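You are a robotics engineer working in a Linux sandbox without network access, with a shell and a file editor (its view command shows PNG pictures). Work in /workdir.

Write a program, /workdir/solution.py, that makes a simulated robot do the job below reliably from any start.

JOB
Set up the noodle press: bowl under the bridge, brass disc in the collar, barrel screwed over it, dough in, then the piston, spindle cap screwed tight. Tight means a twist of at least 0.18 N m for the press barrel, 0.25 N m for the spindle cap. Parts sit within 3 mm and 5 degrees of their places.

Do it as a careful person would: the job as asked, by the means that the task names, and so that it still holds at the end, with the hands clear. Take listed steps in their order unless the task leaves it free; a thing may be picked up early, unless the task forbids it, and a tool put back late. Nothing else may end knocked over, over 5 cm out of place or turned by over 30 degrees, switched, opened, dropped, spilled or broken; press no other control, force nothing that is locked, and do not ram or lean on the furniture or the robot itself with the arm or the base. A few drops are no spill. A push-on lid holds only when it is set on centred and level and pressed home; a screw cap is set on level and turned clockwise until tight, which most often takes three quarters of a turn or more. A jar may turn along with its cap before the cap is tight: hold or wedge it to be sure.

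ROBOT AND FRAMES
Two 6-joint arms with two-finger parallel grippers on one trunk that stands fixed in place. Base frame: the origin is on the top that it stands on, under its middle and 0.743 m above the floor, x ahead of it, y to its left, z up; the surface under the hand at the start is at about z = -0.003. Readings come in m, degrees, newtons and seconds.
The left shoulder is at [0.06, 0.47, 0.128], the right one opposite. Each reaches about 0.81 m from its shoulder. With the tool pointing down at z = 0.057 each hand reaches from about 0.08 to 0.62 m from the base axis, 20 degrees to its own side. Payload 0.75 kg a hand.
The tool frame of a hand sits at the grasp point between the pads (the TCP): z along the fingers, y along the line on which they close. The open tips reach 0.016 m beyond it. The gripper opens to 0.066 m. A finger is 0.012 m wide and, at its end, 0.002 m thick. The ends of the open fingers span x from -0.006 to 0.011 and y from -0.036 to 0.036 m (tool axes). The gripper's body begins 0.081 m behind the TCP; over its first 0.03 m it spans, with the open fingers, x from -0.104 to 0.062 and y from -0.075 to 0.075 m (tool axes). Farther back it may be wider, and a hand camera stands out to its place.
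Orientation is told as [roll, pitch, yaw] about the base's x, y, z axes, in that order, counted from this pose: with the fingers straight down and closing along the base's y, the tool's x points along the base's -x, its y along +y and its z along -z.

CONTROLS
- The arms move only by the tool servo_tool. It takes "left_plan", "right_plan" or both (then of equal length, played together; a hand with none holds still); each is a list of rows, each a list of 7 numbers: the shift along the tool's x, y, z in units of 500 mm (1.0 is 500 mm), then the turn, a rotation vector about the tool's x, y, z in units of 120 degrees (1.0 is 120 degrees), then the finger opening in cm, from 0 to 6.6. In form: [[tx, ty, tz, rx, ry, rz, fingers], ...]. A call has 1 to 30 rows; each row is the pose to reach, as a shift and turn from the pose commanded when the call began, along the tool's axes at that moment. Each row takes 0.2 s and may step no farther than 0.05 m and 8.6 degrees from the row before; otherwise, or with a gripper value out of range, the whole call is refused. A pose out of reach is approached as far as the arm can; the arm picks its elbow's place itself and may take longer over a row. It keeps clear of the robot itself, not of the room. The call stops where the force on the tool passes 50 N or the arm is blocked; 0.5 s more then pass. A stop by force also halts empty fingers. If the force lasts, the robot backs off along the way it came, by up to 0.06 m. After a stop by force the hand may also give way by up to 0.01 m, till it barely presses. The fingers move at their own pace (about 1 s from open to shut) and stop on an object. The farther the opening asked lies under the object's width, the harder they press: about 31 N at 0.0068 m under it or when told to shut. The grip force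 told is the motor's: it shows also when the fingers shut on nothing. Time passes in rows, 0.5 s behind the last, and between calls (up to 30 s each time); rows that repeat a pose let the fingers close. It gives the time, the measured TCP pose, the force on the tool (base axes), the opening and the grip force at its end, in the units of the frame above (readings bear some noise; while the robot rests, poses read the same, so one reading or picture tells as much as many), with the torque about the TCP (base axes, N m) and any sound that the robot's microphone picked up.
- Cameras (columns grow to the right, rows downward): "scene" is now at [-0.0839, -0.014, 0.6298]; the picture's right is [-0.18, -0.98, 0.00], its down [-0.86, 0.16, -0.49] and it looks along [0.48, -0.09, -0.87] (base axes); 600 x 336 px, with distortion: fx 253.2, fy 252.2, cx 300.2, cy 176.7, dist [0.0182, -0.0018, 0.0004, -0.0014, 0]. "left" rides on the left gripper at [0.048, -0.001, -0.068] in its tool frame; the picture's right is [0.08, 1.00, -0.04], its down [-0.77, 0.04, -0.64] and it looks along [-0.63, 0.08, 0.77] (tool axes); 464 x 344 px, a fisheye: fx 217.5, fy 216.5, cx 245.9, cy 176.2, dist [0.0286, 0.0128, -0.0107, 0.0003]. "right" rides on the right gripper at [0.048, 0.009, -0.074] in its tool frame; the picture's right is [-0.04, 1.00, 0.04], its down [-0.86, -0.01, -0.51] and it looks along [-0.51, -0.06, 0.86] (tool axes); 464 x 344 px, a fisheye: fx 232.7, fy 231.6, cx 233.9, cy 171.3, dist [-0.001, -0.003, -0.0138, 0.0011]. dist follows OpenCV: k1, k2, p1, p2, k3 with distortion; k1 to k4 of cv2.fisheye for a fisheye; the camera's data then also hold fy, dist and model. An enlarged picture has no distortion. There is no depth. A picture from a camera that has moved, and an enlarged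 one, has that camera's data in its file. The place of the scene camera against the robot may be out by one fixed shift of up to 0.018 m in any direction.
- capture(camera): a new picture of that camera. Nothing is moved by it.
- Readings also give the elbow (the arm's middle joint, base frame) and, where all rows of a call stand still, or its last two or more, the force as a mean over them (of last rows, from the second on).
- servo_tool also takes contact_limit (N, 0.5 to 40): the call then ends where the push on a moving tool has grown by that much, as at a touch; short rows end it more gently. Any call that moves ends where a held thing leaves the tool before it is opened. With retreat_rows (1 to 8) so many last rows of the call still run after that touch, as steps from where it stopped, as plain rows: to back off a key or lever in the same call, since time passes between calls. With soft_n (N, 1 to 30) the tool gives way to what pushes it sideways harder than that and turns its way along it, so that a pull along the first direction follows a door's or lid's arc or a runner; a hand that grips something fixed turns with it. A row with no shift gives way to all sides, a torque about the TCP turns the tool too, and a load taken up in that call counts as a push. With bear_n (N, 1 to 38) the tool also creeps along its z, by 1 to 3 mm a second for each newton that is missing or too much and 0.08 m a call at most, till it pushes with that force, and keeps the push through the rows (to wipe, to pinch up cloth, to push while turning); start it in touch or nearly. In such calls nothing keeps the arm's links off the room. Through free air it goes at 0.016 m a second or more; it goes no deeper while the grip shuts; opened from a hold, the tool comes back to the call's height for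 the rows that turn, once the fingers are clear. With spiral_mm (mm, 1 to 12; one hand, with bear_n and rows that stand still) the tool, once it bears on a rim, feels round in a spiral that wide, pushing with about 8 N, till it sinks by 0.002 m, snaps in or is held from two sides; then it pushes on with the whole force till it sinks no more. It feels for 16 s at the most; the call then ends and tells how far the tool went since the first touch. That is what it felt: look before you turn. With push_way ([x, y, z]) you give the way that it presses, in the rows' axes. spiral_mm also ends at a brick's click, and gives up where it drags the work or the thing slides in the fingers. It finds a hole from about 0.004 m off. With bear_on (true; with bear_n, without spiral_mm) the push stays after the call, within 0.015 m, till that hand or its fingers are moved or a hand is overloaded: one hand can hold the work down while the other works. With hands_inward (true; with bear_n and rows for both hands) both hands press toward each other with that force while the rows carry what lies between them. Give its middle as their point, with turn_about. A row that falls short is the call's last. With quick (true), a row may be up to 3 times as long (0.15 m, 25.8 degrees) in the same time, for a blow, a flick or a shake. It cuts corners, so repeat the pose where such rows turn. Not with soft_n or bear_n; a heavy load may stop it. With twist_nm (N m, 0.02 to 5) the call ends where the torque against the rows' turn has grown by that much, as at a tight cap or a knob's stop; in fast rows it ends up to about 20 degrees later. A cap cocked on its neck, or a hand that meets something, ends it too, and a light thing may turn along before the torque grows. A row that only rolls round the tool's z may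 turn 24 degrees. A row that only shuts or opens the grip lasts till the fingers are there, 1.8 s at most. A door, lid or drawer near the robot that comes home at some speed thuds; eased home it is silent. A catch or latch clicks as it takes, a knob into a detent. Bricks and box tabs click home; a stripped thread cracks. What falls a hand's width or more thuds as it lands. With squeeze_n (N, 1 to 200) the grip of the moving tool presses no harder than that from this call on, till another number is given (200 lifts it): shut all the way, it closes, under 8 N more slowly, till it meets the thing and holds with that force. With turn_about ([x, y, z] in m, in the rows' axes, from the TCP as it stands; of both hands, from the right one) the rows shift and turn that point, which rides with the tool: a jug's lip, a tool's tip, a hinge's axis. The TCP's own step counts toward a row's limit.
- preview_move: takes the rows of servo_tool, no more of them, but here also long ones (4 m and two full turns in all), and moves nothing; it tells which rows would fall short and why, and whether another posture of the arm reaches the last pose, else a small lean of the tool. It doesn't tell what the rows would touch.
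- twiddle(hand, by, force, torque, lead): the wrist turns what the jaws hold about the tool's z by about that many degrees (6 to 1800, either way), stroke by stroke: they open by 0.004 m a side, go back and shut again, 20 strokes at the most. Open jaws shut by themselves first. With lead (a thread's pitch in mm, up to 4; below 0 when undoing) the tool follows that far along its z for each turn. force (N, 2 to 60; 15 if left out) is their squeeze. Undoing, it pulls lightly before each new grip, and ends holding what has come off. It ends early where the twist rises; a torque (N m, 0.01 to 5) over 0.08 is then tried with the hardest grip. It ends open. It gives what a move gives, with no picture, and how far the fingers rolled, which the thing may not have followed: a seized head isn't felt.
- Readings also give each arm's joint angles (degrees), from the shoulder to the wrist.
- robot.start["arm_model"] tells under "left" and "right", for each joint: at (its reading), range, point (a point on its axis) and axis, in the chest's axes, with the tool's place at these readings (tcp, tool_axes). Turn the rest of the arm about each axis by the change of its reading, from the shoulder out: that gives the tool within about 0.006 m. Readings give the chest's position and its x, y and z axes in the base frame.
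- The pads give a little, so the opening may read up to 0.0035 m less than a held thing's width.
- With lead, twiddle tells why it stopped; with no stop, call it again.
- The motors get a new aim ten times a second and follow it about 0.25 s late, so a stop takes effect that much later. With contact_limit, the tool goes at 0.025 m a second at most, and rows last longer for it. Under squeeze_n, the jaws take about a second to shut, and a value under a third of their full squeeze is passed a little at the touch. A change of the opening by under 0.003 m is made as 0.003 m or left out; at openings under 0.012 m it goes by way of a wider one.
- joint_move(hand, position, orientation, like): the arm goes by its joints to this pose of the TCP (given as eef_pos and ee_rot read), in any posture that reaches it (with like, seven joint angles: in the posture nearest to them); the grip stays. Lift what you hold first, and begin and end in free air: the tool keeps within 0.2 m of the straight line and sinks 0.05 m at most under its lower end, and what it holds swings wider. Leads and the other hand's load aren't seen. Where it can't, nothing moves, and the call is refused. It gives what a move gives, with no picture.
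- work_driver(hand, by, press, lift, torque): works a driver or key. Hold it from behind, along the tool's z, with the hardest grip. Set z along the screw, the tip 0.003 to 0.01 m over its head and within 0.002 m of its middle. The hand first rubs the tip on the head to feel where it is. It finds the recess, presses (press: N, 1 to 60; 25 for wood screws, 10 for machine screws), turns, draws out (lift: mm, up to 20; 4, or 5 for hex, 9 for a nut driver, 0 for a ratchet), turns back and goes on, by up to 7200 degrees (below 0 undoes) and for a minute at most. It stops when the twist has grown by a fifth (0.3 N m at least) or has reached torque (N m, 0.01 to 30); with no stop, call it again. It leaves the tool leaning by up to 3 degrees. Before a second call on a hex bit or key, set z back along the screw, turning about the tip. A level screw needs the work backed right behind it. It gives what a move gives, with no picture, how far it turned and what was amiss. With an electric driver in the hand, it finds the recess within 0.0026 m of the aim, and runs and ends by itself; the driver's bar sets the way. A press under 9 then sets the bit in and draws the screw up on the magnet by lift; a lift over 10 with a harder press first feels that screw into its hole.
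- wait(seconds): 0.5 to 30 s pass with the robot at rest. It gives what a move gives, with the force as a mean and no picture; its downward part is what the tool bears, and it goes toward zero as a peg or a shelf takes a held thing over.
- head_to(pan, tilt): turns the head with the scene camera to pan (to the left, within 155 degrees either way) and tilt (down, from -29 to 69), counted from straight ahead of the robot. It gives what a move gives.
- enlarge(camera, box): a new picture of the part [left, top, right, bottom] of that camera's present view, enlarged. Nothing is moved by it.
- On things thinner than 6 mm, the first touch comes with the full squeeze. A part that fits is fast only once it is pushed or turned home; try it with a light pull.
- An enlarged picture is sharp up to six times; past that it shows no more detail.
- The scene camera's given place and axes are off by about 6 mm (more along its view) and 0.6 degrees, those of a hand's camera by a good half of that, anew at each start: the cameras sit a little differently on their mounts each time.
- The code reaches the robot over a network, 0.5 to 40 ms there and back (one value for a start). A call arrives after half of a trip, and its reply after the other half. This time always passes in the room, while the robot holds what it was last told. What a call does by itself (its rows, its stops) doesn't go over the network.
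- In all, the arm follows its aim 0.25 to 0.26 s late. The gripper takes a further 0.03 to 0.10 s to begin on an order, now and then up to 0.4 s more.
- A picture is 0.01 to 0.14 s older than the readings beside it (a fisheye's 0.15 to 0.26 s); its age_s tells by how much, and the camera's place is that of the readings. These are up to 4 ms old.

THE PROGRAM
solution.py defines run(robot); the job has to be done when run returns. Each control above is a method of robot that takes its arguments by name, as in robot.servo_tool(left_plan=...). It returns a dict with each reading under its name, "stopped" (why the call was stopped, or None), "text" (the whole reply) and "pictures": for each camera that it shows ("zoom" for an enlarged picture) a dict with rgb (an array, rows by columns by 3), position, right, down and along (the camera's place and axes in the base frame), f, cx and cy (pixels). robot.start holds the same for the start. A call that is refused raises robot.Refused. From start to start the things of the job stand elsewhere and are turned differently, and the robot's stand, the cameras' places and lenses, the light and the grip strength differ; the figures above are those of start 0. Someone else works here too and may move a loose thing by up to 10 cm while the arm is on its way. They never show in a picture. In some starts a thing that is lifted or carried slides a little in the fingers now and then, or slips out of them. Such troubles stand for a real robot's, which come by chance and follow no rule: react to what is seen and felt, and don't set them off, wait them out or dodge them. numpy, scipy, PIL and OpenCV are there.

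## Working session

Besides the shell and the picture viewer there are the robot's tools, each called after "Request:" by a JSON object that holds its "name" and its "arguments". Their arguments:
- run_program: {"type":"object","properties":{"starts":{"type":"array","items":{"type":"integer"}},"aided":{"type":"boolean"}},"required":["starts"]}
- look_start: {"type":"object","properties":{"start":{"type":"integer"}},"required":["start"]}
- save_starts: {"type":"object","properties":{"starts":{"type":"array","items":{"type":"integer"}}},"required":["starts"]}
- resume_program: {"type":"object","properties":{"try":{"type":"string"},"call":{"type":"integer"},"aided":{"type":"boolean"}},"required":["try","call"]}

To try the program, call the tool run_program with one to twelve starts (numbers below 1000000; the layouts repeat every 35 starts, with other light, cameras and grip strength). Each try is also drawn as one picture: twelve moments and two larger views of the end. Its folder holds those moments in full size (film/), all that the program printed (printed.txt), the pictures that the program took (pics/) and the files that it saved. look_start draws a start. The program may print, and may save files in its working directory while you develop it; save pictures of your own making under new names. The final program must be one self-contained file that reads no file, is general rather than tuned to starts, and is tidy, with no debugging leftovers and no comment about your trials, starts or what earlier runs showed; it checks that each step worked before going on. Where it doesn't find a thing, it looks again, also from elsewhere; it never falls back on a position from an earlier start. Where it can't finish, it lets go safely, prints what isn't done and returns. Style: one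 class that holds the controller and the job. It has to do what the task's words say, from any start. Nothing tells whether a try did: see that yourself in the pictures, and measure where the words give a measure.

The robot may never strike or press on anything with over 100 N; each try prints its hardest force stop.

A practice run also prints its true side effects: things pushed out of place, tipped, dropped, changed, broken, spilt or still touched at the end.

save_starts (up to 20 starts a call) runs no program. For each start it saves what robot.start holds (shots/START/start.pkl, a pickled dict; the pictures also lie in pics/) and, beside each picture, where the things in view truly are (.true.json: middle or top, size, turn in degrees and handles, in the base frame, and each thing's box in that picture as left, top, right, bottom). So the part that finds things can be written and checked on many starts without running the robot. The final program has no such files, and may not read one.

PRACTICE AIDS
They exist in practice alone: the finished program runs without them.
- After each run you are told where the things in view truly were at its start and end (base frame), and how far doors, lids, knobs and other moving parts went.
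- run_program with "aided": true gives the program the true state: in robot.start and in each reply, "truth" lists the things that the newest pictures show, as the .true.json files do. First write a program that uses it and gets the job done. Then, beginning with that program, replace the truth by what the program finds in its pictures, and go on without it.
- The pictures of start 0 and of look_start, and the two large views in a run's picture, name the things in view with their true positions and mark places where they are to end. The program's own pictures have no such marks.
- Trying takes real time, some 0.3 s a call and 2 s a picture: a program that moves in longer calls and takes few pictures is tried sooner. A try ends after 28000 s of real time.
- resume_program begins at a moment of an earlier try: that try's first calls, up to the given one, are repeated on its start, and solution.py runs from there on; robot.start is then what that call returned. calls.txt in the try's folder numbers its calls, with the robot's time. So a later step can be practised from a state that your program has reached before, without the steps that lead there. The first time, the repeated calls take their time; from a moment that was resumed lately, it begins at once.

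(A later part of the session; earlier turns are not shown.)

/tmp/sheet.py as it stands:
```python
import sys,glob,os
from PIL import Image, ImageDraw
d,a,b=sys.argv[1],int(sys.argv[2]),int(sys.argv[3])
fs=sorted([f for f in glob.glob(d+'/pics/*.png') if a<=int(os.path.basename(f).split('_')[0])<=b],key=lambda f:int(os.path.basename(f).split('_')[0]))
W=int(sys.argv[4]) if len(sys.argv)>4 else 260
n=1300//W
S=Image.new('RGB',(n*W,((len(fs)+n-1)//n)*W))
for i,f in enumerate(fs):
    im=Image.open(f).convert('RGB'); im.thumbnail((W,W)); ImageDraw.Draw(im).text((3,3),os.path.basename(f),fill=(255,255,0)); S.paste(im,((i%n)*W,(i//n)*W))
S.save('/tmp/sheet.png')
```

Request:
{"name": "run_program", "arguments": {"starts": [214,219,222,223,224,225,226,227,228,229,230,249], "aided": true}}

```text
start 214: the program ran to its end; ended at 1151 s after 836 calls; force stops 0; side effects: none; picture: runs/046_start214/film.png
truly, at the start (base frame, m): noodle press stand middle [0.232, 0.059, 0.053], turned 109.0 degrees; blue-rimmed bowl middle [0.176, -0.256, 0.029], turned -134.0 degrees; press bridge middle [0.437, -0.237, 0.016], turned 102.0 degrees; brass noodle disc middle [0.536, -0.058, 0.012], turned 64.0 degrees; rice dough roll middle [0.526, -0.008, 0.029], turned 176.0 degrees; green piston middle [0.245, 0.274, 0.019], turned 111.0 degrees; press barrel middle [0.507, 0.272, 0.029], turned -116.0 degrees; spindle cap middle [0.379, 0.092, 0.027], turned -91.0 degrees; blue board middle [0.353, -0.06, 0.003], turned 84.0 degrees; slotted steel disc middle [0.459, 0.008, 0.015], turned 84.0 degrees
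truly, at the end (base frame, m): noodle press stand middle [0.232, 0.059, 0.053], turned 109.0 degrees; blue-rimmed bowl middle [0.232, 0.059, 0.042], turned -84.0 degrees; press bridge middle [0.231, 0.06, 0.083], turned 108.0 degrees; rice dough roll middle [0.23, 0.06, 0.121], turned -163.0 degrees; green piston middle [0.232, 0.06, 0.153], turned 81.0 degrees; press barrel middle [0.231, 0.06, 0.129], turned 164.0 degrees; spindle cap middle [0.231, 0.06, 0.212], turned 174.0 degrees; red gift box left inner wall middle [0.449, 0.671, 0.0], turned to -0.0 degrees (shut 90.0, open 0.0); red gift box left wall top middle [0.462, 0.701, 0.0], turned to -0.0 degrees (shut 90.0, open 0.0); red gift box left outer wall middle [0.475, 0.731, 0.0], turned to -0.0 degrees (shut 90.0, open 0.0); red gift box left back ear middle [0.409, 0.772, 0.0], turned to 0.0 degrees (shut 90.0, open 0.0); red gift box left front ear middle [0.55, 0.711, 0.0], turned to -0.0 degrees (shut 90.0, open 0.0)
truly, parts that move: red gift box left inner wall turns from 90 (shut) to 0 (open) degrees: -0 at the start, -0 to -0 on the way, -0 at the end; red gift box left wall top turns from 90 (shut) to 0 (open) degrees: -0 at the start, -0 to -0 on the way, -0 at the end; red gift box left outer wall turns from 90 (shut) to 0 (open) degrees: -0 at the start, -0 to -0 on the way, -0 at the end; red gift box left back ear turns from 90 (shut) to 0 (open) degrees: 0 at the start, 0 to 0 on the way, 0 at the end; red gift box left front ear turns from 90 (shut) to 0 (open) degrees: -0 at the start, -0 to -0 on the way, -0 at the end; red gift box left lid wing turns from 90 (shut) to 0 (open) degrees: 0 at the start, 0 to 0 on the way, 0 at the end
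The noodle press is set up.

start 219: the program ran to its end; ended at 1258 s after 893 calls; force stops 0; side effects: none; picture: runs/046_start219/film.png
truly, at the start (base frame, m): noodle press stand middle [0.154, 0.053, 0.046], turned -86.0 degrees; blue-rimmed bowl middle [0.214, -0.22, 0.025], turned -171.0 degrees; press bridge middle [0.441, -0.109, 0.012], turned 172.0 degrees; brass noodle disc middle [0.526, 0.309, 0.01], turned 151.0 degrees; rice dough roll middle [0.36, 0.182, 0.025], turned 108.0 degrees; green piston middle [0.472, 0.221, 0.015], turned 161.0 degrees; press barrel middle [0.331, -0.018, 0.03], turned -102.0 degrees; spindle cap middle [0.29, 0.37, 0.018], turned 32.0 degrees; blue board middle [0.333, 0.031, -0.002], turned 82.0 degrees; slotted steel disc middle [0.437, 0.097, 0.01], turned 82.0 degrees
truly, at the end (base frame, m): noodle press stand middle [0.151, 0.052, 0.046], turned -89.0 degrees; blue-rimmed bowl middle [0.151, 0.053, 0.035], turned -49.0 degrees; press bridge middle [0.148, 0.052, 0.077], turned -89.0 degrees; brass noodle disc middle [0.146, 0.053, 0.087], turned 78.0 degrees; rice dough roll middle [0.143, 0.05, 0.115], turned 63.0 degrees; green piston middle [0.14, 0.053, 0.149], turned 111.0 degrees; press barrel middle [0.143, 0.053, 0.124], turned 136.0 degrees; spindle cap middle [0.134, 0.054, 0.209], turned -164.0 degrees; red gift box left inner wall middle [0.482, 0.757, -0.005], turned to -0.0 degrees (shut 90.0, open 0.0); slotted steel disc middle [0.437, 0.097, 0.01], turned 82.0 degrees
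truly, parts that move: red gift box left inner wall turns from 90 (shut) to 0 (open) degrees: -0 at the start, -0 to -0 on the way, -0 at the end
Setback: stopped in row 2 (left hand): the held thing left the tool; the commanded pose is now the measured one
Setback: stopped in row 1 (left hand): the held thing left the tool; the commanded pose is now the measured one
Setback: stopped in row 1 (left hand): the held thing left the tool; the commanded pose is now the measured one
The noodle press is set up.

start 222: the program ran to its end; ended at 1328 s after 929 calls; force stops 0; side effects: none; picture: runs/046_start222/film.png
truly, at the start (base frame, m): noodle press stand middle [0.181, 0.026, 0.046], turned -174.0 degrees; blue-rimmed bowl middle [0.299, -0.259, 0.023], turned 119.0 degrees; press bridge middle [0.406, -0.183, 0.01], turned -68.0 degrees; brass noodle disc middle [0.39, -0.027, 0.008], turned -138.0 degrees; rice dough roll middle [0.425, 0.206, 0.023], turned 160.0 degrees; green piston middle [0.459, -0.106, 0.013], turned 115.0 degrees; press barrel middle [0.256, 0.191, 0.028], turned 139.0 degrees; spindle cap middle [0.116, 0.28, 0.016], turned -91.0 degrees; blue board middle [0.303, -0.008, -0.004], turned 98.0 degrees; slotted steel disc middle [0.388, 0.085, 0.008], turned 98.0 degrees
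truly, at the end (base frame, m): noodle press stand middle [0.179, 0.025, 0.046], turned -174.0 degrees; blue-rimmed bowl middle [0.17, 0.129, 0.023], turned -100.0 degrees; press bridge middle [0.178, 0.024, 0.078], turned 5.0 degrees; brass noodle disc middle [0.177, 0.024, 0.088], turned -134.0 degrees; rice dough roll middle [0.179, 0.024, 0.117], turned 105.0 degrees; green piston middle [0.176, 0.023, 0.151], turned 148.0 degrees; press barrel middle [0.177, 0.024, 0.126], turned -102.0 degrees; spindle cap middle [0.176, 0.024, 0.213], turned -49.0 degrees; red gift box left inner wall middle [0.364, 0.776, -0.007], turned to -0.0 degrees (shut 90.0, open 0.0); red gift box left wall top middle [0.363, 0.808, -0.007], turned to -0.0 degrees (shut 90.0, open 0.0); slotted steel disc middle [0.388, 0.085, 0.008], turned 98.0 degrees
truly, parts that move: red gift box left inner wall turns from 90 (shut) to 0 (open) degrees: -0 at the start, -0 to -0 on the way, -0 at the end; red gift box left wall top turns from 90 (shut) to 0 (open) degrees: -0 at the start, -0 to -0 on the way, -0 at the end
Setback: stopped in row 6 (right hand): the held thing left the tool; the commanded pose is now the measured one
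Setback: stopped in row 15 (right hand): the held thing left the tool; the commanded pose is now the measured one
Setback: the bridge is not where it was
Setback: the hand has met something
Setback: stopped in row 7 (left hand): the held thing left the tool; the commanded pose is now the measured one
The noodle press is set up.

start 223: the program ran to its end; ended at 1136 s after 829 calls; force stops 0; side effects: none; picture: runs/046_start223/film.png
truly, at the start (base frame, m): noodle press stand middle [0.271, 0.019, 0.049], turned 53.0 degrees; blue-rimmed bowl middle [0.264, -0.263, 0.027], turned -4.0 degrees; press bridge middle [0.414, -0.227, 0.014], turned -65.0 degrees; brass noodle disc middle [0.154, -0.223, 0.013], turned -74.0 degrees; rice dough roll middle [0.437, 0.345, 0.015], turned -7.0 degrees; green piston middle [0.452, 0.157, 0.017], turned 5.0 degrees; press barrel middle [0.314, 0.347, 0.021], turned 83.0 degrees; spindle cap middle [0.278, 0.16, 0.03], turned 8.0 degrees; blue board middle [0.314, -0.038, 0.001], turned 83.0 degrees; slotted steel disc middle [0.419, 0.031, 0.013], turned 83.0 degrees
truly, at the end (base frame, m): noodle press stand middle [0.271, 0.019, 0.049], turned 53.0 degrees; blue-rimmed bowl middle [0.272, 0.02, 0.039], turned 34.0 degrees; press bridge middle [0.27, 0.019, 0.079], turned -128.0 degrees; rice dough roll middle [0.272, 0.021, 0.116], turned -74.0 degrees; green piston middle [0.27, 0.019, 0.147], turned -31.0 degrees; press barrel middle [0.27, 0.019, 0.123], turned 20.0 degrees; spindle cap middle [0.27, 0.019, 0.205], turned -97.0 degrees; red gift box left inner wall middle [0.467, 0.707, -0.002], turned to -0.0 degrees (shut 90.0, open 0.0); red gift box left wall top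 middle [0.47, 0.739, -0.002], turned to -0.0 degrees (shut 90.0, open 0.0); red gift box left back ear middle [0.399, 0.792, -0.002], turned to 0.0 degrees (shut 90.0, open 0.0); red gift box left outer wall middle [0.474, 0.772, -0.002], turned to -0.0 degrees (shut 90.0, open 0.0); red gift box left lid wing middle [0.322, 0.809, -0.002], turned to 0.0 degrees (shut 90.0, open 0.0)
truly, parts that move: red gift box left inner wall turns from 90 (shut) to 0 (open) degrees: -0 at the start, -0 to -0 on the way, -0 at the end; red gift box left wall top turns from 90 (shut) to 0 (open) degrees: -0 at the start, -0 to -0 on the way, -0 at the end; red gift box left back ear turns from 90 (shut) to 0 (open) degrees: 0 at the start, 0 to 0 on the way, 0 at the end; red gift box left outer wall turns from 90 (shut) to 0 (open) degrees: -0 at the start, -0 to -0 on the way, -0 at the end; red gift box left lid wing turns from 90 (shut) to 0 (open) degrees: 0 at the start, 0 to 0 on the way, 0 at the end; red gift box left front ear turns from 90 (shut) to 0 (open) degrees: -0 at the start, -0 to -0 on the way, -0 at the end
Setback: the barrel is not where it was
The noodle press is set up.

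start 224: the program ran to its end; ended at 1126 s after 809 calls; force stops 0; side effects: none; picture: runs/046_start224/film.png
truly, at the start (base frame, m): noodle press stand middle [0.172, -0.035, 0.048], turned 94.0 degrees; blue-rimmed bowl middle [0.249, -0.353, 0.025], turned 33.0 degrees; press bridge middle [0.388, -0.177, 0.012], turned -107.0 degrees; brass noodle disc middle [0.309, 0.107, 0.01], turned 154.0 degrees; rice dough roll middle [0.403, 0.128, 0.025], turned 164.0 degrees; green piston middle [0.332, 0.22, 0.015], turned 180.0 degrees; press barrel middle [0.145, 0.175, 0.029], turned -106.0 degrees; spindle cap middle [0.311, 0.33, 0.015], turned -81.0 degrees; blue board middle [0.3, -0.039, -0.002], turned 92.0 degrees; slotted steel disc middle [0.39, 0.048, 0.01], turned 92.0 degrees
truly, at the end (base frame, m): noodle press stand middle [0.171, -0.035, 0.048], turned 93.0 degrees; blue-rimmed bowl middle [0.172, -0.035, 0.038], turned 21.0 degrees; press bridge middle [0.17, -0.034, 0.08], turned -88.0 degrees; brass noodle disc middle [0.17, -0.034, 0.09], turned 142.0 degrees; rice dough roll middle [0.166, -0.035, 0.119], turned 145.0 degrees; green piston middle [0.167, -0.034, 0.153], turned 149.0 degrees; press barrel middle [0.169, -0.034, 0.127], turned -88.0 degrees; spindle cap middle [0.166, -0.034, 0.214], turned -104.0 degrees; red gift box left inner wall middle [0.371, 0.692, -0.005], turned to -0.0 degrees (shut 90.0, open 0.0); red gift box left wall top middle [0.364, 0.723, -0.005], turned to -0.0 degrees (shut 90.0, open 0.0); red gift box left back ear middle [0.279, 0.748, -0.005], turned to 0.0 degrees (shut 90.0, open 0.0); red gift box left outer wall middle [0.356, 0.755, -0.005], turned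 to -0.0 degrees (shut 90.0, open 0.0); red gift box left lid wing middle [0.201, 0.738, -0.005], turned to 0.0 degrees (shut 90.0, open 0.0); red gift box left front ear middle [0.429, 0.784, -0.005], turned to -0.0 degrees (shut 90.0, open 0.0)
truly, parts that move: red gift box left inner wall turns from 90 (shut) to 0 (open) degrees: -0 at the start, -0 to -0 on the way, -0 at the end; red gift box left wall top turns from 90 (shut) to 0 (open) degrees: -0 at the start, -0 to -0 on the way, -0 at the end; red gift box left back ear turns from 90 (shut) to 0 (open) degrees: 0 at the start, 0 to 0 on the way, 0 at the end; red gift box left outer wall turns from 90 (shut) to 0 (open) degrees: -0 at the start, -0 to -0 on the way, -0 at the end; red gift box left lid wing turns from 90 (shut) to 0 (open) degrees: 0 at the start, 0 to 0 on the way, 0 at the end; red gift box left front ear turns from 90 (shut) to 0 (open) degrees: -0 at the start, -0 to -0 on the way, -0 at the end
The noodle press is set up.

start 225: the program ran to its end; ended at 1176 s after 827 calls; force stops 0; side effects: none; picture: runs/046_start225/film.png
truly, at the start (base frame, m): noodle press stand middle [0.447, -0.208, 0.053], turned 113.0 degrees; blue-rimmed bowl middle [0.185, -0.208, 0.028], turned -135.0 degrees; press bridge middle [0.396, 0.002, 0.015], turned 89.0 degrees; brass noodle disc middle [0.459, 0.019, 0.013], turned -83.0 degrees; rice dough roll middle [0.092, 0.183, 0.019], turned 135.0 degrees; green piston middle [0.444, 0.297, 0.014], turned 33.0 degrees; press barrel middle [0.321, 0.211, 0.033], turned -130.0 degrees; spindle cap middle [0.335, 0.414, 0.018], turned 85.0 degrees; slotted steel disc middle [0.382, 0.124, 0.013], turned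 99.0 degrees; blue board middle [0.303, 0.029, 0.001], turned 99.0 degrees
truly, at the end (base frame, m): noodle press stand middle [0.448, -0.21, 0.053], turned 113.0 degrees; blue-rimmed bowl middle [0.448, -0.209, 0.042], turned -159.0 degrees; press bridge middle [0.448, -0.209, 0.084], turned 112.0 degrees; brass noodle disc middle [0.448, -0.21, 0.094], turned -90.0 degrees; rice dough roll middle [0.448, -0.21, 0.124], turned 73.0 degrees; green piston middle [0.448, -0.209, 0.157], turned -70.0 degrees; press barrel middle [0.448, -0.209, 0.132], turned -84.0 degrees; spindle cap middle [0.448, -0.209, 0.219], turned -108.0 degrees; slotted steel disc middle [0.383, 0.124, 0.013], turned 99.0 degrees
truly, parts that move: red gift box left inner wall turns from 90 (shut) to 0 (open) degrees: -0 at the start, -0 to -0 on the way, -0 at the end; red gift box left wall top turns from 90 (shut) to 0 (open) degrees: -0 at the start, -0 to -0 on the way, -0 at the end
The noodle press is set up.

start 226: the program ran to its end; ended at 1111 s after 828 calls; force stops 0; side effects: none; picture: runs/046_start226/film.png
truly, at the start (base frame, m): noodle press stand middle [0.196, -0.033, 0.045], turned 11.0 degrees; blue-rimmed bowl middle [0.162, -0.268, 0.022], turned 56.0 degrees; press bridge middle [0.377, -0.114, 0.009], turned -120.0 degrees; brass noodle disc middle [0.295, -0.226, 0.008], turned -163.0 degrees; rice dough roll middle [0.448, 0.011, 0.022], turned 41.0 degrees; green piston middle [0.348, 0.221, 0.012], turned 162.0 degrees; press barrel middle [0.098, 0.092, 0.023], turned 109.0 degrees; spindle cap middle [0.156, 0.324, 0.015], turned 62.0 degrees; slotted steel disc middle [0.379, 0.07, 0.008], turned 94.0 degrees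; blue board middle [0.292, -0.02, -0.004], turned 94.0 degrees
truly, at the end (base frame, m): noodle press stand middle [0.196, -0.033, 0.045], turned 11.0 degrees; blue-rimmed bowl middle [0.196, -0.032, 0.035], turned 52.0 degrees; press bridge middle [0.195, -0.033, 0.075], turned -170.0 degrees; brass noodle disc middle [0.196, -0.033, 0.085], turned -137.0 degrees; rice dough roll middle [0.193, -0.032, 0.112], turned 17.0 degrees; green piston middle [0.195, -0.034, 0.144], turned 130.0 degrees; press barrel middle [0.195, -0.033, 0.12], turned -51.0 degrees; spindle cap middle [0.195, -0.033, 0.202], turned -108.0 degrees; red gift box left inner wall middle [0.327, 0.695, -0.007], turned to -0.0 degrees (shut 90.0, open 0.0); red gift box left wall top middle [0.325, 0.727, -0.007], turned to -0.0 degrees (shut 90.0, open 0.0); red gift box left outer wall middle [0.323, 0.76, -0.007], turned to -0.0 degrees (shut 90.0, open 0.0); red gift box left back ear middle [0.246, 0.768, -0.007], turned to 0.0 degrees (shut 90.0, open 0.0); red gift box left front ear middle [0.4, 0.776, -0.007], turned to -0.0 degrees (shut 90.0, open 0.0)
truly, parts that move: red gift box left inner wall turns from 90 (shut) to 0 (open) degrees: -0 at the start, -0 to -0 on the way, -0 at the end; red gift box left wall top turns from 90 (shut) to 0 (open) degrees: -0 at the start, -0 to -0 on the way, -0 at the end; red gift box left outer wall turns from 90 (shut) to 0 (open) degrees: -0 at the start, -0 to -0 on the way, -0 at the end; red gift box left back ear turns from 90 (shut) to 0 (open) degrees: 0 at the start, 0 to 0 on the way, 0 at the end; red gift box left front ear turns from 90 (shut) to 0 (open) degrees: -0 at the start, -0 to -0 on the way, -0 at the end; red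 gift box left lid wing turns from 90 (shut) to 0 (open) degrees: 0 at the start, 0 to 0 on the way, 0 at the end
Setback: the bowl is not where it was
The noodle press is set up.

start 227: the program ran to its end; ended at 1090 s after 819 calls; force stops 0; side effects: none; picture: runs/046_start227/film.png
truly, at the start (base frame, m): noodle press stand middle [0.2, 0.032, 0.054], turned -159.0 degrees; blue-rimmed bowl middle [0.228, -0.185, 0.03], turned 144.0 degrees; press bridge middle [0.366, -0.245, 0.016], turned -99.0 degrees; brass noodle disc middle [0.426, -0.049, 0.015], turned 122.0 degrees; rice dough roll middle [0.443, 0.374, 0.019], turned 129.0 degrees; green piston middle [0.436, 0.282, 0.019], turned -123.0 degrees; press barrel middle [0.345, 0.215, 0.034], turned 17.0 degrees; spindle cap middle [0.267, 0.296, 0.027], turned 150.0 degrees; blue board middle [0.315, 0.028, 0.002], turned 79.0 degrees; slotted steel disc middle [0.423, 0.087, 0.015], turned 79.0 degrees
truly, at the end (base frame, m): noodle press stand middle [0.201, 0.034, 0.054], turned -159.0 degrees; blue-rimmed bowl middle [0.201, 0.033, 0.044], turned 118.0 degrees; press bridge middle [0.202, 0.034, 0.086], turned -160.0 degrees; brass noodle disc middle [0.202, 0.034, 0.096], turned 157.0 degrees; rice dough roll middle [0.202, 0.034, 0.126], turned 72.0 degrees; green piston middle [0.202, 0.034, 0.16], turned -168.0 degrees; press barrel middle [0.202, 0.034, 0.134], turned -57.0 degrees; spindle cap middle [0.202, 0.034, 0.222], turned 27.0 degrees; red gift box left inner wall middle [0.433, 0.748, -0.001], turned to -0.0 degrees (shut 90.0, open 0.0); slotted steel disc middle [0.424, 0.088, 0.015], turned 79.0 degrees; red gift box left wall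 top middle [0.434, 0.78, -0.001], turned to -0.0 degrees (shut 90.0, open 0.0)
truly, parts that move: red gift box left inner wall turns from 90 (shut) to 0 (open) degrees: -0 at the start, -0 to -0 on the way, -0 at the end; red gift box left wall top turns from 90 (shut) to 0 (open) degrees: -0 at the start, -0 to -0 on the way, -0 at the end; red gift box left outer wall turns from 90 (shut) to 0 (open) degrees: -0 at the start, -0 to -0 on the way, -0 at the end
Setback: the bowl is not where it was
Setback: stopped in row 6 (right hand): the held thing left the tool; the commanded pose is now the measured one
The noodle press is set up.

start 228: the program ran to its end; ended at 980 s after 687 calls; force stops 0; side effects: none; picture: runs/046_start228/film.png
truly, at the start (base frame, m): noodle press stand middle [0.314, -0.006, 0.047], turned 137.0 degrees; blue-rimmed bowl middle [0.265, -0.38, 0.024], turned -135.0 degrees; press bridge middle [0.472, -0.287, 0.011], turned 58.0 degrees; brass noodle disc middle [0.23, -0.295, 0.01], turned -168.0 degrees; rice dough roll middle [0.295, -0.182, 0.023], turned 160.0 degrees; green piston middle [0.474, 0.153, 0.014], turned -23.0 degrees; press barrel middle [0.424, 0.28, 0.02], turned 127.0 degrees; spindle cap middle [0.32, 0.28, 0.012], turned -55.0 degrees; blue board middle [0.367, -0.115, -0.002], turned 93.0 degrees; slotted steel disc middle [0.458, -0.031, 0.01], turned 93.0 degrees
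truly, at the end (base frame, m): noodle press stand middle [0.313, -0.007, 0.047], turned 137.0 degrees; blue-rimmed bowl middle [0.313, -0.006, 0.037], turned -72.0 degrees; press bridge middle [0.313, -0.008, 0.078], turned 137.0 degrees; brass noodle disc middle [0.314, -0.007, 0.087], turned -134.0 degrees; rice dough roll middle [0.314, -0.008, 0.116], turned 179.0 degrees; green piston middle [0.313, -0.008, 0.148], turned -35.0 degrees; press barrel middle [0.313, -0.008, 0.123], turned -147.0 degrees; spindle cap middle [0.313, -0.008, 0.207], turned 104.0 degrees; red gift box left inner wall middle [0.398, 0.654, -0.006], turned to -0.0 degrees (shut 90.0, open 0.0); red gift box left wall top middle [0.397, 0.686, -0.006], turned to -0.0 degrees (shut 90.0, open 0.0); red gift box left back ear middle [0.318, 0.728, -0.006], turned to 0.0 degrees (shut 90.0, open 0.0); red gift box left outer wall middle [0.396, 0.719, -0.006], turned to -0.0 degrees (shut 90.0, open 0.0); red gift box left lid wing middle [0.24, 0.732, -0.006], turned to 0.0 degrees (shut 90.0, open 0.0); red gift box left front ear middle [0.472, 0.734, -0.006], turned to -0.0 degrees (shut 90.0, open 0.0); blue board middle [0.367, -0.116, -0.002], turned 93.0 degrees
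truly, parts that move: red gift box left inner wall turns from 90 (shut) to 0 (open) degrees: -0 at the start, -0 to -0 on the way, -0 at the end; red gift box left wall top turns from 90 (shut) to 0 (open) degrees: -0 at the start, -0 to -0 on the way, -0 at the end; red gift box left outer wall turns from 90 (shut) to 0 (open) degrees: -0 at the start, -0 to -0 on the way, -0 at the end; red gift box left back ear turns from 90 (shut) to 0 (open) degrees: 0 at the start, 0 to 0 on the way, 0 at the end; red gift box left lid wing turns from 90 (shut) to 0 (open) degrees: 0 at the start, 0 to 0 on the way, 0 at the end; red gift box left front ear turns from 90 (shut) to 0 (open) degrees: -0 at the start, -0 to -0 on the way, -0 at the end
The noodle press is set up.

start 229: the program ran to its end; ended at 1117 s after 789 calls; force stops 0; side effects: none; picture: runs/046_start229/film.png
truly, at the start (base frame, m): noodle press stand middle [0.252, -0.189, 0.056], turned -15.0 degrees; blue-rimmed bowl middle [0.247, -0.374, 0.032], turned -80.0 degrees; press bridge middle [0.377, -0.369, 0.019], turned -68.0 degrees; brass noodle disc middle [0.455, 0.042, 0.017], turned -180.0 degrees; rice dough roll middle [0.348, -0.039, 0.032], turned -131.0 degrees; green piston middle [0.281, 0.123, 0.022], turned 138.0 degrees; press barrel middle [0.34, 0.312, 0.027], turned 116.0 degrees; spindle cap middle [0.211, 0.034, 0.03], turned -53.0 degrees; slotted steel disc middle [0.418, -0.041, 0.017], turned 95.0 degrees; blue board middle [0.332, -0.128, 0.005], turned 95.0 degrees
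truly, at the end (base frame, m): noodle press stand middle [0.252, -0.191, 0.056], turned -15.0 degrees; blue-rimmed bowl middle [0.253, -0.19, 0.046], turned -80.0 degrees; press bridge middle [0.251, -0.19, 0.088], turned -16.0 degrees; brass noodle disc middle [0.25, -0.19, 0.099], turned 179.0 degrees; rice dough roll middle [0.251, -0.191, 0.128], turned -135.0 degrees; green piston middle [0.25, -0.191, 0.161], turned 77.0 degrees; press barrel middle [0.251, -0.19, 0.136], turned -48.0 degrees; spindle cap middle [0.251, -0.19, 0.223], turned 101.0 degrees; red gift box left inner wall middle [0.434, 0.669, 0.002], turned to -0.0 degrees (shut 90.0, open 0.0); red gift box left wall top middle [0.434, 0.701, 0.002], turned to -0.0 degrees (shut 90.0, open 0.0); red gift box left back ear middle [0.357, 0.746, 0.002], turned to 0.0 degrees (shut 90.0, open 0.0); red gift box left outer wall middle [0.434, 0.734, 0.002], turned to -0.0 degrees (shut 90.0, open 0.0); red gift box left lid wing middle [0.279, 0.754, 0.002], turned to 0.0 degrees (shut 90.0, open 0.0); blue board middle [0.332, -0.129, 0.005], turned 95.0 degrees; red gift box left front ear middle [0.511, 0.746, 0.002], turned to -0.0 degrees (shut 90.0, open 0.0)
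truly, parts that move: red gift box left inner wall turns from 90 (shut) to 0 (open) degrees: -0 at the start, -0 to -0 on the way, -0 at the end; red gift box left wall top turns from 90 (shut) to 0 (open) degrees: -0 at the start, -0 to -0 on the way, -0 at the end; red gift box left back ear turns from 90 (shut) to 0 (open) degrees: 0 at the start, 0 to 0 on the way, 0 at the end; red gift box left outer wall turns from 90 (shut) to 0 (open) degrees: -0 at the start, -0 to -0 on the way, -0 at the end; red gift box left lid wing turns from 90 (shut) to 0 (open) degrees: 0 at the start, 0 to 0 on the way, 0 at the end; red gift box left front ear turns from 90 (shut) to 0 (open) degrees: -0 at the start, -0 to -0 on the way, -0 at the end
The noodle press is set up.

start 230: the program ran to its end; ended at 1049 s after 740 calls; force stops 0; side effects: none; picture: runs/046_start230/film.png
truly, at the start (base frame, m): noodle press stand middle [0.196, -0.022, 0.054], turned -71.0 degrees; blue-rimmed bowl middle [0.167, -0.286, 0.03], turned -111.0 degrees; press bridge middle [0.369, -0.259, 0.017], turned 117.0 degrees; brass noodle disc middle [0.327, 0.237, 0.015], turned 164.0 degrees; rice dough roll middle [0.266, 0.095, 0.03], turned 142.0 degrees; green piston middle [0.194, 0.306, 0.02], turned -176.0 degrees; press barrel middle [0.342, 0.103, 0.035], turned -114.0 degrees; spindle cap middle [0.202, 0.203, 0.028], turned -14.0 degrees; slotted steel disc middle [0.394, 0.02, 0.015], turned 82.0 degrees; blue board middle [0.291, -0.047, 0.003], turned 82.0 degrees
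truly, at the end (base frame, m): noodle press stand middle [0.196, -0.023, 0.054], turned -71.0 degrees; blue-rimmed bowl middle [0.196, -0.022, 0.044], turned -61.0 degrees; press bridge middle [0.196, -0.022, 0.085], turned 108.0 degrees; brass noodle disc middle [0.195, -0.021, 0.096], turned 137.0 degrees; rice dough roll middle [0.198, -0.022, 0.124], turned 136.0 degrees; green piston middle [0.196, -0.021, 0.158], turned 112.0 degrees; press barrel middle [0.196, -0.022, 0.132], turned -25.0 degrees; spindle cap middle [0.196, -0.022, 0.219], turned -54.0 degrees; red gift box left inner wall middle [0.42, 0.734, 0.0], turned to -0.0 degrees (shut 90.0, open 0.0); red gift box left wall top middle [0.422, 0.766, 0.0], turned to -0.0 degrees (shut 90.0, open 0.0); red gift box left outer wall middle [0.424, 0.799, 0.0], turned to -0.0 degrees (shut 90.0, open 0.0)
truly, parts that move: red gift box left inner wall turns from 90 (shut) to 0 (open) degrees: -0 at the start, -0 to -0 on the way, -0 at the end; red gift box left wall top turns from 90 (shut) to 0 (open) degrees: -0 at the start, -0 to -0 on the way, -0 at the end; red gift box left outer wall turns from 90 (shut) to 0 (open) degrees: -0 at the start, -0 to -0 on the way, -0 at the end; red gift box left back ear turns from 90 (shut) to 0 (open) degrees: 0 at the start, 0 to 0 on the way, 0 at the end
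The noodle press is set up.

start 249: the simulator could not run this start; take another
```

View /workdir/runs/046_start222/film.png

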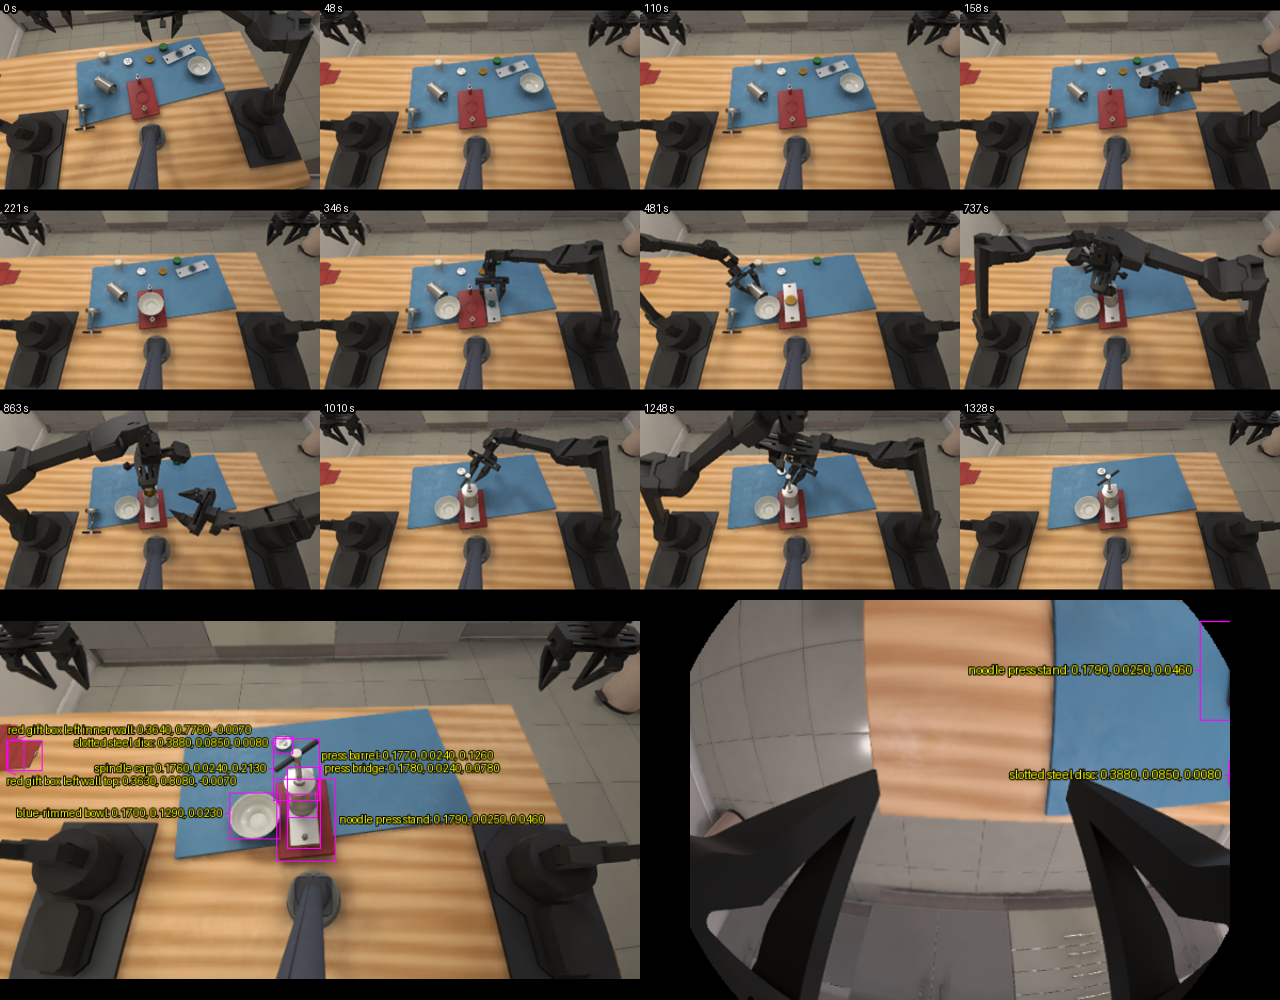

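```bash
cd /workdir; grep -E "^=|bowl" runs/046_start222/log.txt | awk '{n=($1 ~ /^=/)?$2:$1; if (n+0<260) print}' | cut -c1-170 | sed -n 8,70p; ls runs/046_start222 | tr '\n' ' '
```

```text
 32 look scene bowl sc 0.72 sh 1.00 odd 0 [-0.3 0.1 -1. -0. -0. 0.] err [-5.1 8.8 3.5] tilt 0.4/0
= 41 bracket right True [1.6 -2.7 3.6 -0.4 0.2 0.8]
= 47 calibrated right [-0.2 -0.3 0.3 -0.3 1.2 -3.9] [0. 4.2 -0.1 -0.2 0.1 -0.] [2. -2.3 4. -0.2 -0.1 0.8]
== 49 t110.2 real306 cpu54 top3.3 size1.017 checkpoint bowl
 51 look scene bowl sc 0.72 sh 1.00 odd 0 [-0.3 0. -0.9 -0. 0. -0.] err [-3.9 4.8 2.6] tilt 0.4/0
= route bowl cost 0.5 ('right', 18) None
 60 look right bowl sc 0.68 sh 0.90 odd 1 [1.5 0.1 -0.7 0.1 0.5 0.3] err [-4.4 5. 2.9] tilt 0.3/0
 62 look right bowl sc 0.62 sh 0.79 odd 0 [0.5 0.3 -0.2 -0.1 0.2 0.2] err [-4.7 5.1 2.9] tilt 0.4/0
= 69 lift [244. -238. 50.] [-1. -2. 50.]
== 69 t133.0 SETBACK stopped in row 6 (right hand): the held thing left the tool pick lift reach move send expect
== 73 t140.8 real351 cpu58 top3.5 size1.017 checkpoint bowl
 88 look scene bowl sc 0.73 sh 1.00 odd 0 [-1.2 0.3 -3. 0.2 -0.2 0.1] err [-5.6 5.3 3.6] tilt 0.4/0
= 88 seek scene [('bowl', [286.0, -251.0, 4.0], 0)]
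= route bowl cost 1.3 ('right', 23) None
 90 look right bowl sc 0.73 sh 0.88 odd 0 [0.6 0.6 0.2 -0.1 0.2 0.1] err [-5.1 5.2 2.7] tilt 0.4/0
 92 look right bowl sc 0.73 sh 0.74 odd 1 [0.7 0.4 0.3 -0.1 0.2 0.1] err [-5.3 5.5 2.5] tilt 0.4/0
= 97 lift [236. -233. 47.] [-1. -1. 55.]
 98 look right bowl sc 0.62 sh 0.57 odd 2 [-0.4 -1.2 -1.5 0. -2.8 1.] err [-4.2 4.2 2.6] tilt 2.6/3
 100 look right bowl sc 0.70 sh 0.57 odd 1 [0.2 1.1 -1. -0.4 0. -0.2] err [-3.7 2.1 4.2] tilt 0.8/2
 104 look left bowl sc 0.70 sh 0.95 odd 7 [-1.6 -0.4 -1.5 0.3 0.4 1.2] err [-3.1 2.6 3.3] tilt 2.1/2
 106 look right bowl sc 0.71 sh 0.57 odd 1 [0.1 -0. -0.2 -0.3 -0.1 0.1] err [-3. 3.2 3.1] tilt 0.3/1
 107 look left bowl sc 0.66 sh 0.95 odd 1 [0.1 0.4 -1. 0. 0.1 0.2] err [-3. 3.3 3.1] tilt 0.4/1
 110 look left bowl sc 0.69 sh 0.90 odd 2 [-0.5 0.4 -1.5 0. -0.1 -0.] err [-3.3 3.3 2.9] tilt 1.0/2
= 110 seated bowl False [-1.8 -1.5 0.1] 0.2
 112 look left bowl sc 0.69 sh 0.90 odd 1 [0. 0.5 -1.5 0.2 -0.4 -0.1] err [-3.4 3.7 3.2] tilt 1.2/2
= 112 seated bowl False [-1.8 -2.4 0.3] 0.3
 114 look left bowl sc 0.69 sh 0.95 odd 1 [-0.1 0.8 -0.4 0.3 0.1 -0.2] err [-3.2 3.5 2.8] tilt 1.1/1
= 114 seated bowl False [-1.6 0.5 4.] 0.4
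 116 look left bowl sc 0.66 sh 0.95 odd 0 [-0.3 0.3 -0.1 0.1 0.3 -0.] err [-3. 3.5 2.8] tilt 0.9/1
= 116 seated bowl False [-0. -2.7 14.] 0.1
 118 look right bowl sc 0.72 sh 0.57 odd 1 [0.6 -0.2 -0.6 -0.3 -0.2 0.2] err [-3.3 2.8 2.7] tilt 0.9/1
 119 look left bowl sc 0.67 sh 0.95 odd 1 [-0. 0.4 -0.8 0. 0.2 0.2] err [-3.4 2.8 2.7] tilt 0.9/1
 124 look left bowl sc 0.68 sh 0.90 odd 1 [-0.1 0.4 -1. 0.1 -0.1 0.] err [-3.5 3.2 3.3] tilt 1.0/2
= 124 seated bowl True [-1.3 -1.1 0.5] 0.3
 128 look left bowl sc 0.65 sh 0.95 odd 0 [-0.3 0.7 -0.3 -0.2 0.9 -0.1] err [-4. 4.7 3.2] tilt 0.8/1
= 129 seated bowl True [-0.8 -1.3 0.3] 0.6
 130 look right bowl sc 0.73 sh 0.76 odd 5 [1.8 -0.5 -0.6 0.4 -0.2 -0.2] err [-3.4 3.4 2.5] tilt 0.8/1
= 130 seated bowl True [-1.3 0.2 -0.2] 0.6
== 134 t220.7 real505 cpu71 top3.0 size1.016 checkpoint bridge
= route bridge cost 1.4 ('right', 0) None
= 152 lift [401. -176. 23.] [-2. -2. 51.]
== 154 t241.1 SETBACK stopped in row 15 (right hand): the held thing left the tool insert carry travel move send expect
== 159 t253.7 real554 cpu75 top2.9 size1.016 checkpoint bridge
= 174 seated bridge False [22.7 4.5 13.9] 17.1
= 175 seated bridge False [22.7 4.5 13.9] 17.1
= route bridge cost 0.7 ('left', 0) None
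== 180 t288.4 SETBACK the bridge is not where it was pick grasp sight
== 181 t293.6 real606 cpu81 top2.1 size1.017 checkpoint bridge
= 207 seek scene [('bridge', [198.0, -66.0, 2.0], 3)]
= route bridge cost 18.6 ('right', 45) [220. -195. 1.8]
== 214 t345.5 SETBACK the hand has met something pick grasp approach expect
== 217 t352.6 real691 cpu98 top1.3 size1.018 checkpoint bridge
= route bridge cost 12.3 ('right', 30) None
= 235 lift [204. -66. 23.] [-2. -2. 45.]
= 250 seated bridge True [-0.2 -0.1 1.] 0.4
= 255 seated bridge True [-0.2 -0.3 0.3] 0.2
= 256 seated bridge True [-0.5 0.6 -0.2] 0.2
== 259 t417.3 real775 cpu106 top1.3 size1.018 checkpoint disc
= route disc cost 1.2 ('right', 0) None
= route barrel cost 2.0 ('left', 45) None
= route barrel cost 2.8 ('left', 45) None
= route dough cost 0.4 ('left', 0) None
= route piston cost 0.9 ('right', 15) None
calls.txt ck_134_bridge.pkl ck_159_bridge.pkl ck_181_bridge.pkl ck_217_bridge.pkl ck_259_disc.pkl ck_295_barrel.pkl ck_30_bowl.pkl ck_313_barrel.pkl ck_358_barrel.pkl ck_49_bowl.pkl ck_4_bowl.pkl ck_567_dough.pkl ck_605_piston.pkl ck_640_cap.pkl ck_671_cap.pkl ck_73_bowl.pkl ck_916_last check.pkl film film.png fits.pkl log.txt moves.pkl pics printed.txt solution.py 
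```

```bash
cd /workdir && for d in runs/046_start*; do echo "$d $(grep -h ' slant' $d/log.txt | cut -d' ' -f4-) $(grep -hc ' ground' $d/log.txt)"; done 2>/dev/null; grep -h ' ground' runs/046_start*/log.txt | cut -c1-100 | head -14; grep -h ' lift' runs/046_start*/log.txt | awk -F'[][]' '{split($4,a," "); if (a[1]<-8) print}' | head -30; grep -h " lift" runs/046_start214/log.txt
```

```text
runs/046_start214 [1.5 -2.4 0.] [('stand', 0), ('bridge', 0), ('cap', 0)] 2
runs/046_start219 [-0.2 0.2 -0.] [('stand', 6), ('bridge', 6), ('cap', 6)] 2
runs/046_start222 [0.1 0. 0.] [('stand', 1), ('bridge', 1), ('cap', 1)] 1
runs/046_start223 [-0.1 0.3 -0.] [('stand', 0), ('bridge', 0), ('cap', 0)] 4
runs/046_start224 [0.4 -0.2 0.] [('stand', 2), ('bridge', 2), ('cap', 2)] 1
runs/046_start225 [-0. 0.7 -0.] [('stand', 0), ('bridge', 0), ('cap', 0)] 2
runs/046_start226 [-1.5 0.7 -0.] [('stand', 0), ('bridge', 0), ('cap', 0)] 6
runs/046_start227 [-1.5 1.2 0.] [('stand', 0), ('bridge', 0), ('cap', 0)] 5
runs/046_start228 [0. -0.5 -0.] [('stand', 0), ('bridge', 0), ('cap', 0)] 3
runs/046_start229 [0.4 0.7 0.] [('stand', 0), ('bridge', 0), ('cap', 0)] 3
runs/046_start230 [0.2 0.1 0.] [('stand', 0), ('bridge', 0), ('cap', 0)] 1
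= 11 ground stand [-4. -1. 13.] err [19.2 1.7 -2.1] tilt 0.4/0
= 19 ground steel disc [-20. -0. 22.] 
= 12 ground bridge [0. 1. -6.] err [11.5 9.9 6.9] tilt 0.4/0
= 19 ground steel disc [-8. -1. 10.] err [13.9 7.9 5.3] tilt 0.9/0
= 20 ground steel disc [-7. -1. 10.] err [-5.9 9.8 5.6] tilt 0.7/0
= 11 ground stand [-7. -0. 25.] err [18.5 -8.3 -1.6] tilt 0.7/0
= 12 ground bridge [2. 1. -8.] err [14. -9.5 0.5] tilt 0.5/0
= 18 ground disc [-2. 1. 5.] err [9.7 -11.9 -1.8] tilt 0.1/0
= 19 ground steel disc [-21. -1. 25.] 
= 19 ground steel disc [-14. -1. 18.] 
= 12 ground bridge [3. -2. -5.] err [6.3 -1.1 5.9] tilt 0.3/0
= 25 ground steel disc [-8. -2. 11.] err [17.3 2.4 -0.5] tilt 0.3/0
= 11 ground stand [-7. 0. 26.] err [15.7 1.9 3.7] tilt 1.6/0
= 19 ground cap [-1. -0. 5.] err [4.7 1.7 6.1] tilt 101.8/97
= 147 lift [545. -63. 23.] [-56. -24. 50.]
= 456 lift [529. -11. 48.] [-55. -2. 49.]
= 104 lift [449. -108. 23.] [-29. -1. 47.]
= 144 lift [531. 311. 26.] [-53. 1. 53.]
= 492 lift [480. 220. 33.] [-16. 2. 53.]
= 581 lift [422. 206. 42.] [-44. 0. 52.]
= 619 lift [456. -103. 33.] [-34. 0. 52.]
= 117 lift [414. -229. 23.] [-19. -1. 52.]
= 496 lift [454. 153. 34.] [-10. 1. 52.]
= 442 lift [413. 122. 48.] [-11. 1. 54.]
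= 156 lift [466. 17. 29.] [-49. -1. 48.]
= 481 lift [461. 299. 29.] [-59. 1. 55.]
= 456 lift [452. 15. 41.] [-58. 2. 51.]
= 185 lift [425. -44. 31.] [-21. -2. 50.]
= 422 lift [483. 147. 32.] [-18. -1. 53.]
= 138 lift [459. 44. 35.] [-36. -1. 47.]
= 66 lift [132. -239. 49.] [-1. -2. 57.]
= 107 lift [441. -238. 24.] [-3. -2. 49.]
= 147 lift [545. -63. 23.] [-56. -24. 50.]
= 188 lift [504. 278. 30.] [-2. 0. 50.]
= 456 lift [529. -11. 48.] [-55. -2. 49.]
= 489 lift [253. 271. 36.] [-2. -1. 56.]
= 524 lift [389. 91. 37.] [-1. 4. 47.]
```

```bash
cd /workdir && python3 /tmp/sheet.py runs/046_start222 178 212 216; n=0; for f in runs/0[234][0-9]_start*/log.txt; do grep -q "checkpoint cap" $f && grep -q "checkpoint bowl" $f && n=$((n+1)); awk -v f=${f:5:12} '/checkpoint/{p=$NF} /SETBACK.*(left the tool|slipped)/ && !/screw/{s=$0; sub(/.*(tool|out) /,"",s); sub(/ move.*| send.*/,"",s); print f,p,s}' $f; done; echo full $n
```

```text
023_start6/l bridge == 119 t146.9 SETBACK stopped in row 6 (right hand): the held thing left the tool; the commanded pose is now the measured one ['pick', 'reach', 'move', 'expect']
023_start6/l barrel == 243 t316.5 SETBACK stopped in row 18 (left hand): the held thing left the tool; the commanded pose is now the measured one ['insert', 'carry', 'travel', 'move', 'expect']
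026_start6/l bridge == 154 t213.6 SETBACK stopped in row 5 (right hand): the held thing left the tool; the commanded pose is now the measured one ['set_down', 'lower', 'settle', 'settle', 'move', 'move', 'send', 'send']
026_start6/l cap == 453 t658.5 SETBACK stopped in row 5 (left hand): the held thing left the tool; the commanded pose is now the measured one ['pick', 'reach', 'move', 'move', 'send', 'send']
027_start13/ disc pick reach
027_start35/ cap pick reach
028_start18/ cap pick reach
028_start5/l bridge insert carry travel
029_start10/ bowl insert carry travel
029_start17/ bridge pick reach
029_start2/l barrel insert carry travel
029_start22/ bridge insert carry travel
029_start25/ barrel pick reach
030_start22/ barrel insert carry travel mv
031_start36/ disc pick reach
031_start47/ cap pick reach
031_start51/ disc insert carry travel
031_start57/ barrel pick reach
032_start37/ bridge pick reach
032_start70/ barrel pick reach
032_start70/ barrel pick reach
032_start70/ barrel unload grip
032_start86/ disc pick reach
037_start140 disc insert carry travel
037_start146 bridge unload put_back travel
037_start146 bridge pick reach
037_start146 bridge pick reach
037_start146 cap insert carry travel
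037_start146 cap pick reach
040_start181 bridge insert carry travel
040_start183 barrel pick reach
040_start184 piston pick reach
040_start184 cap insert carry travel
046_start222 bowl pick lift reach
046_start222 bridge insert carry travel
046_start222 barrel pick lift reach
046_start227 bridge pick lift reach
full 86
```

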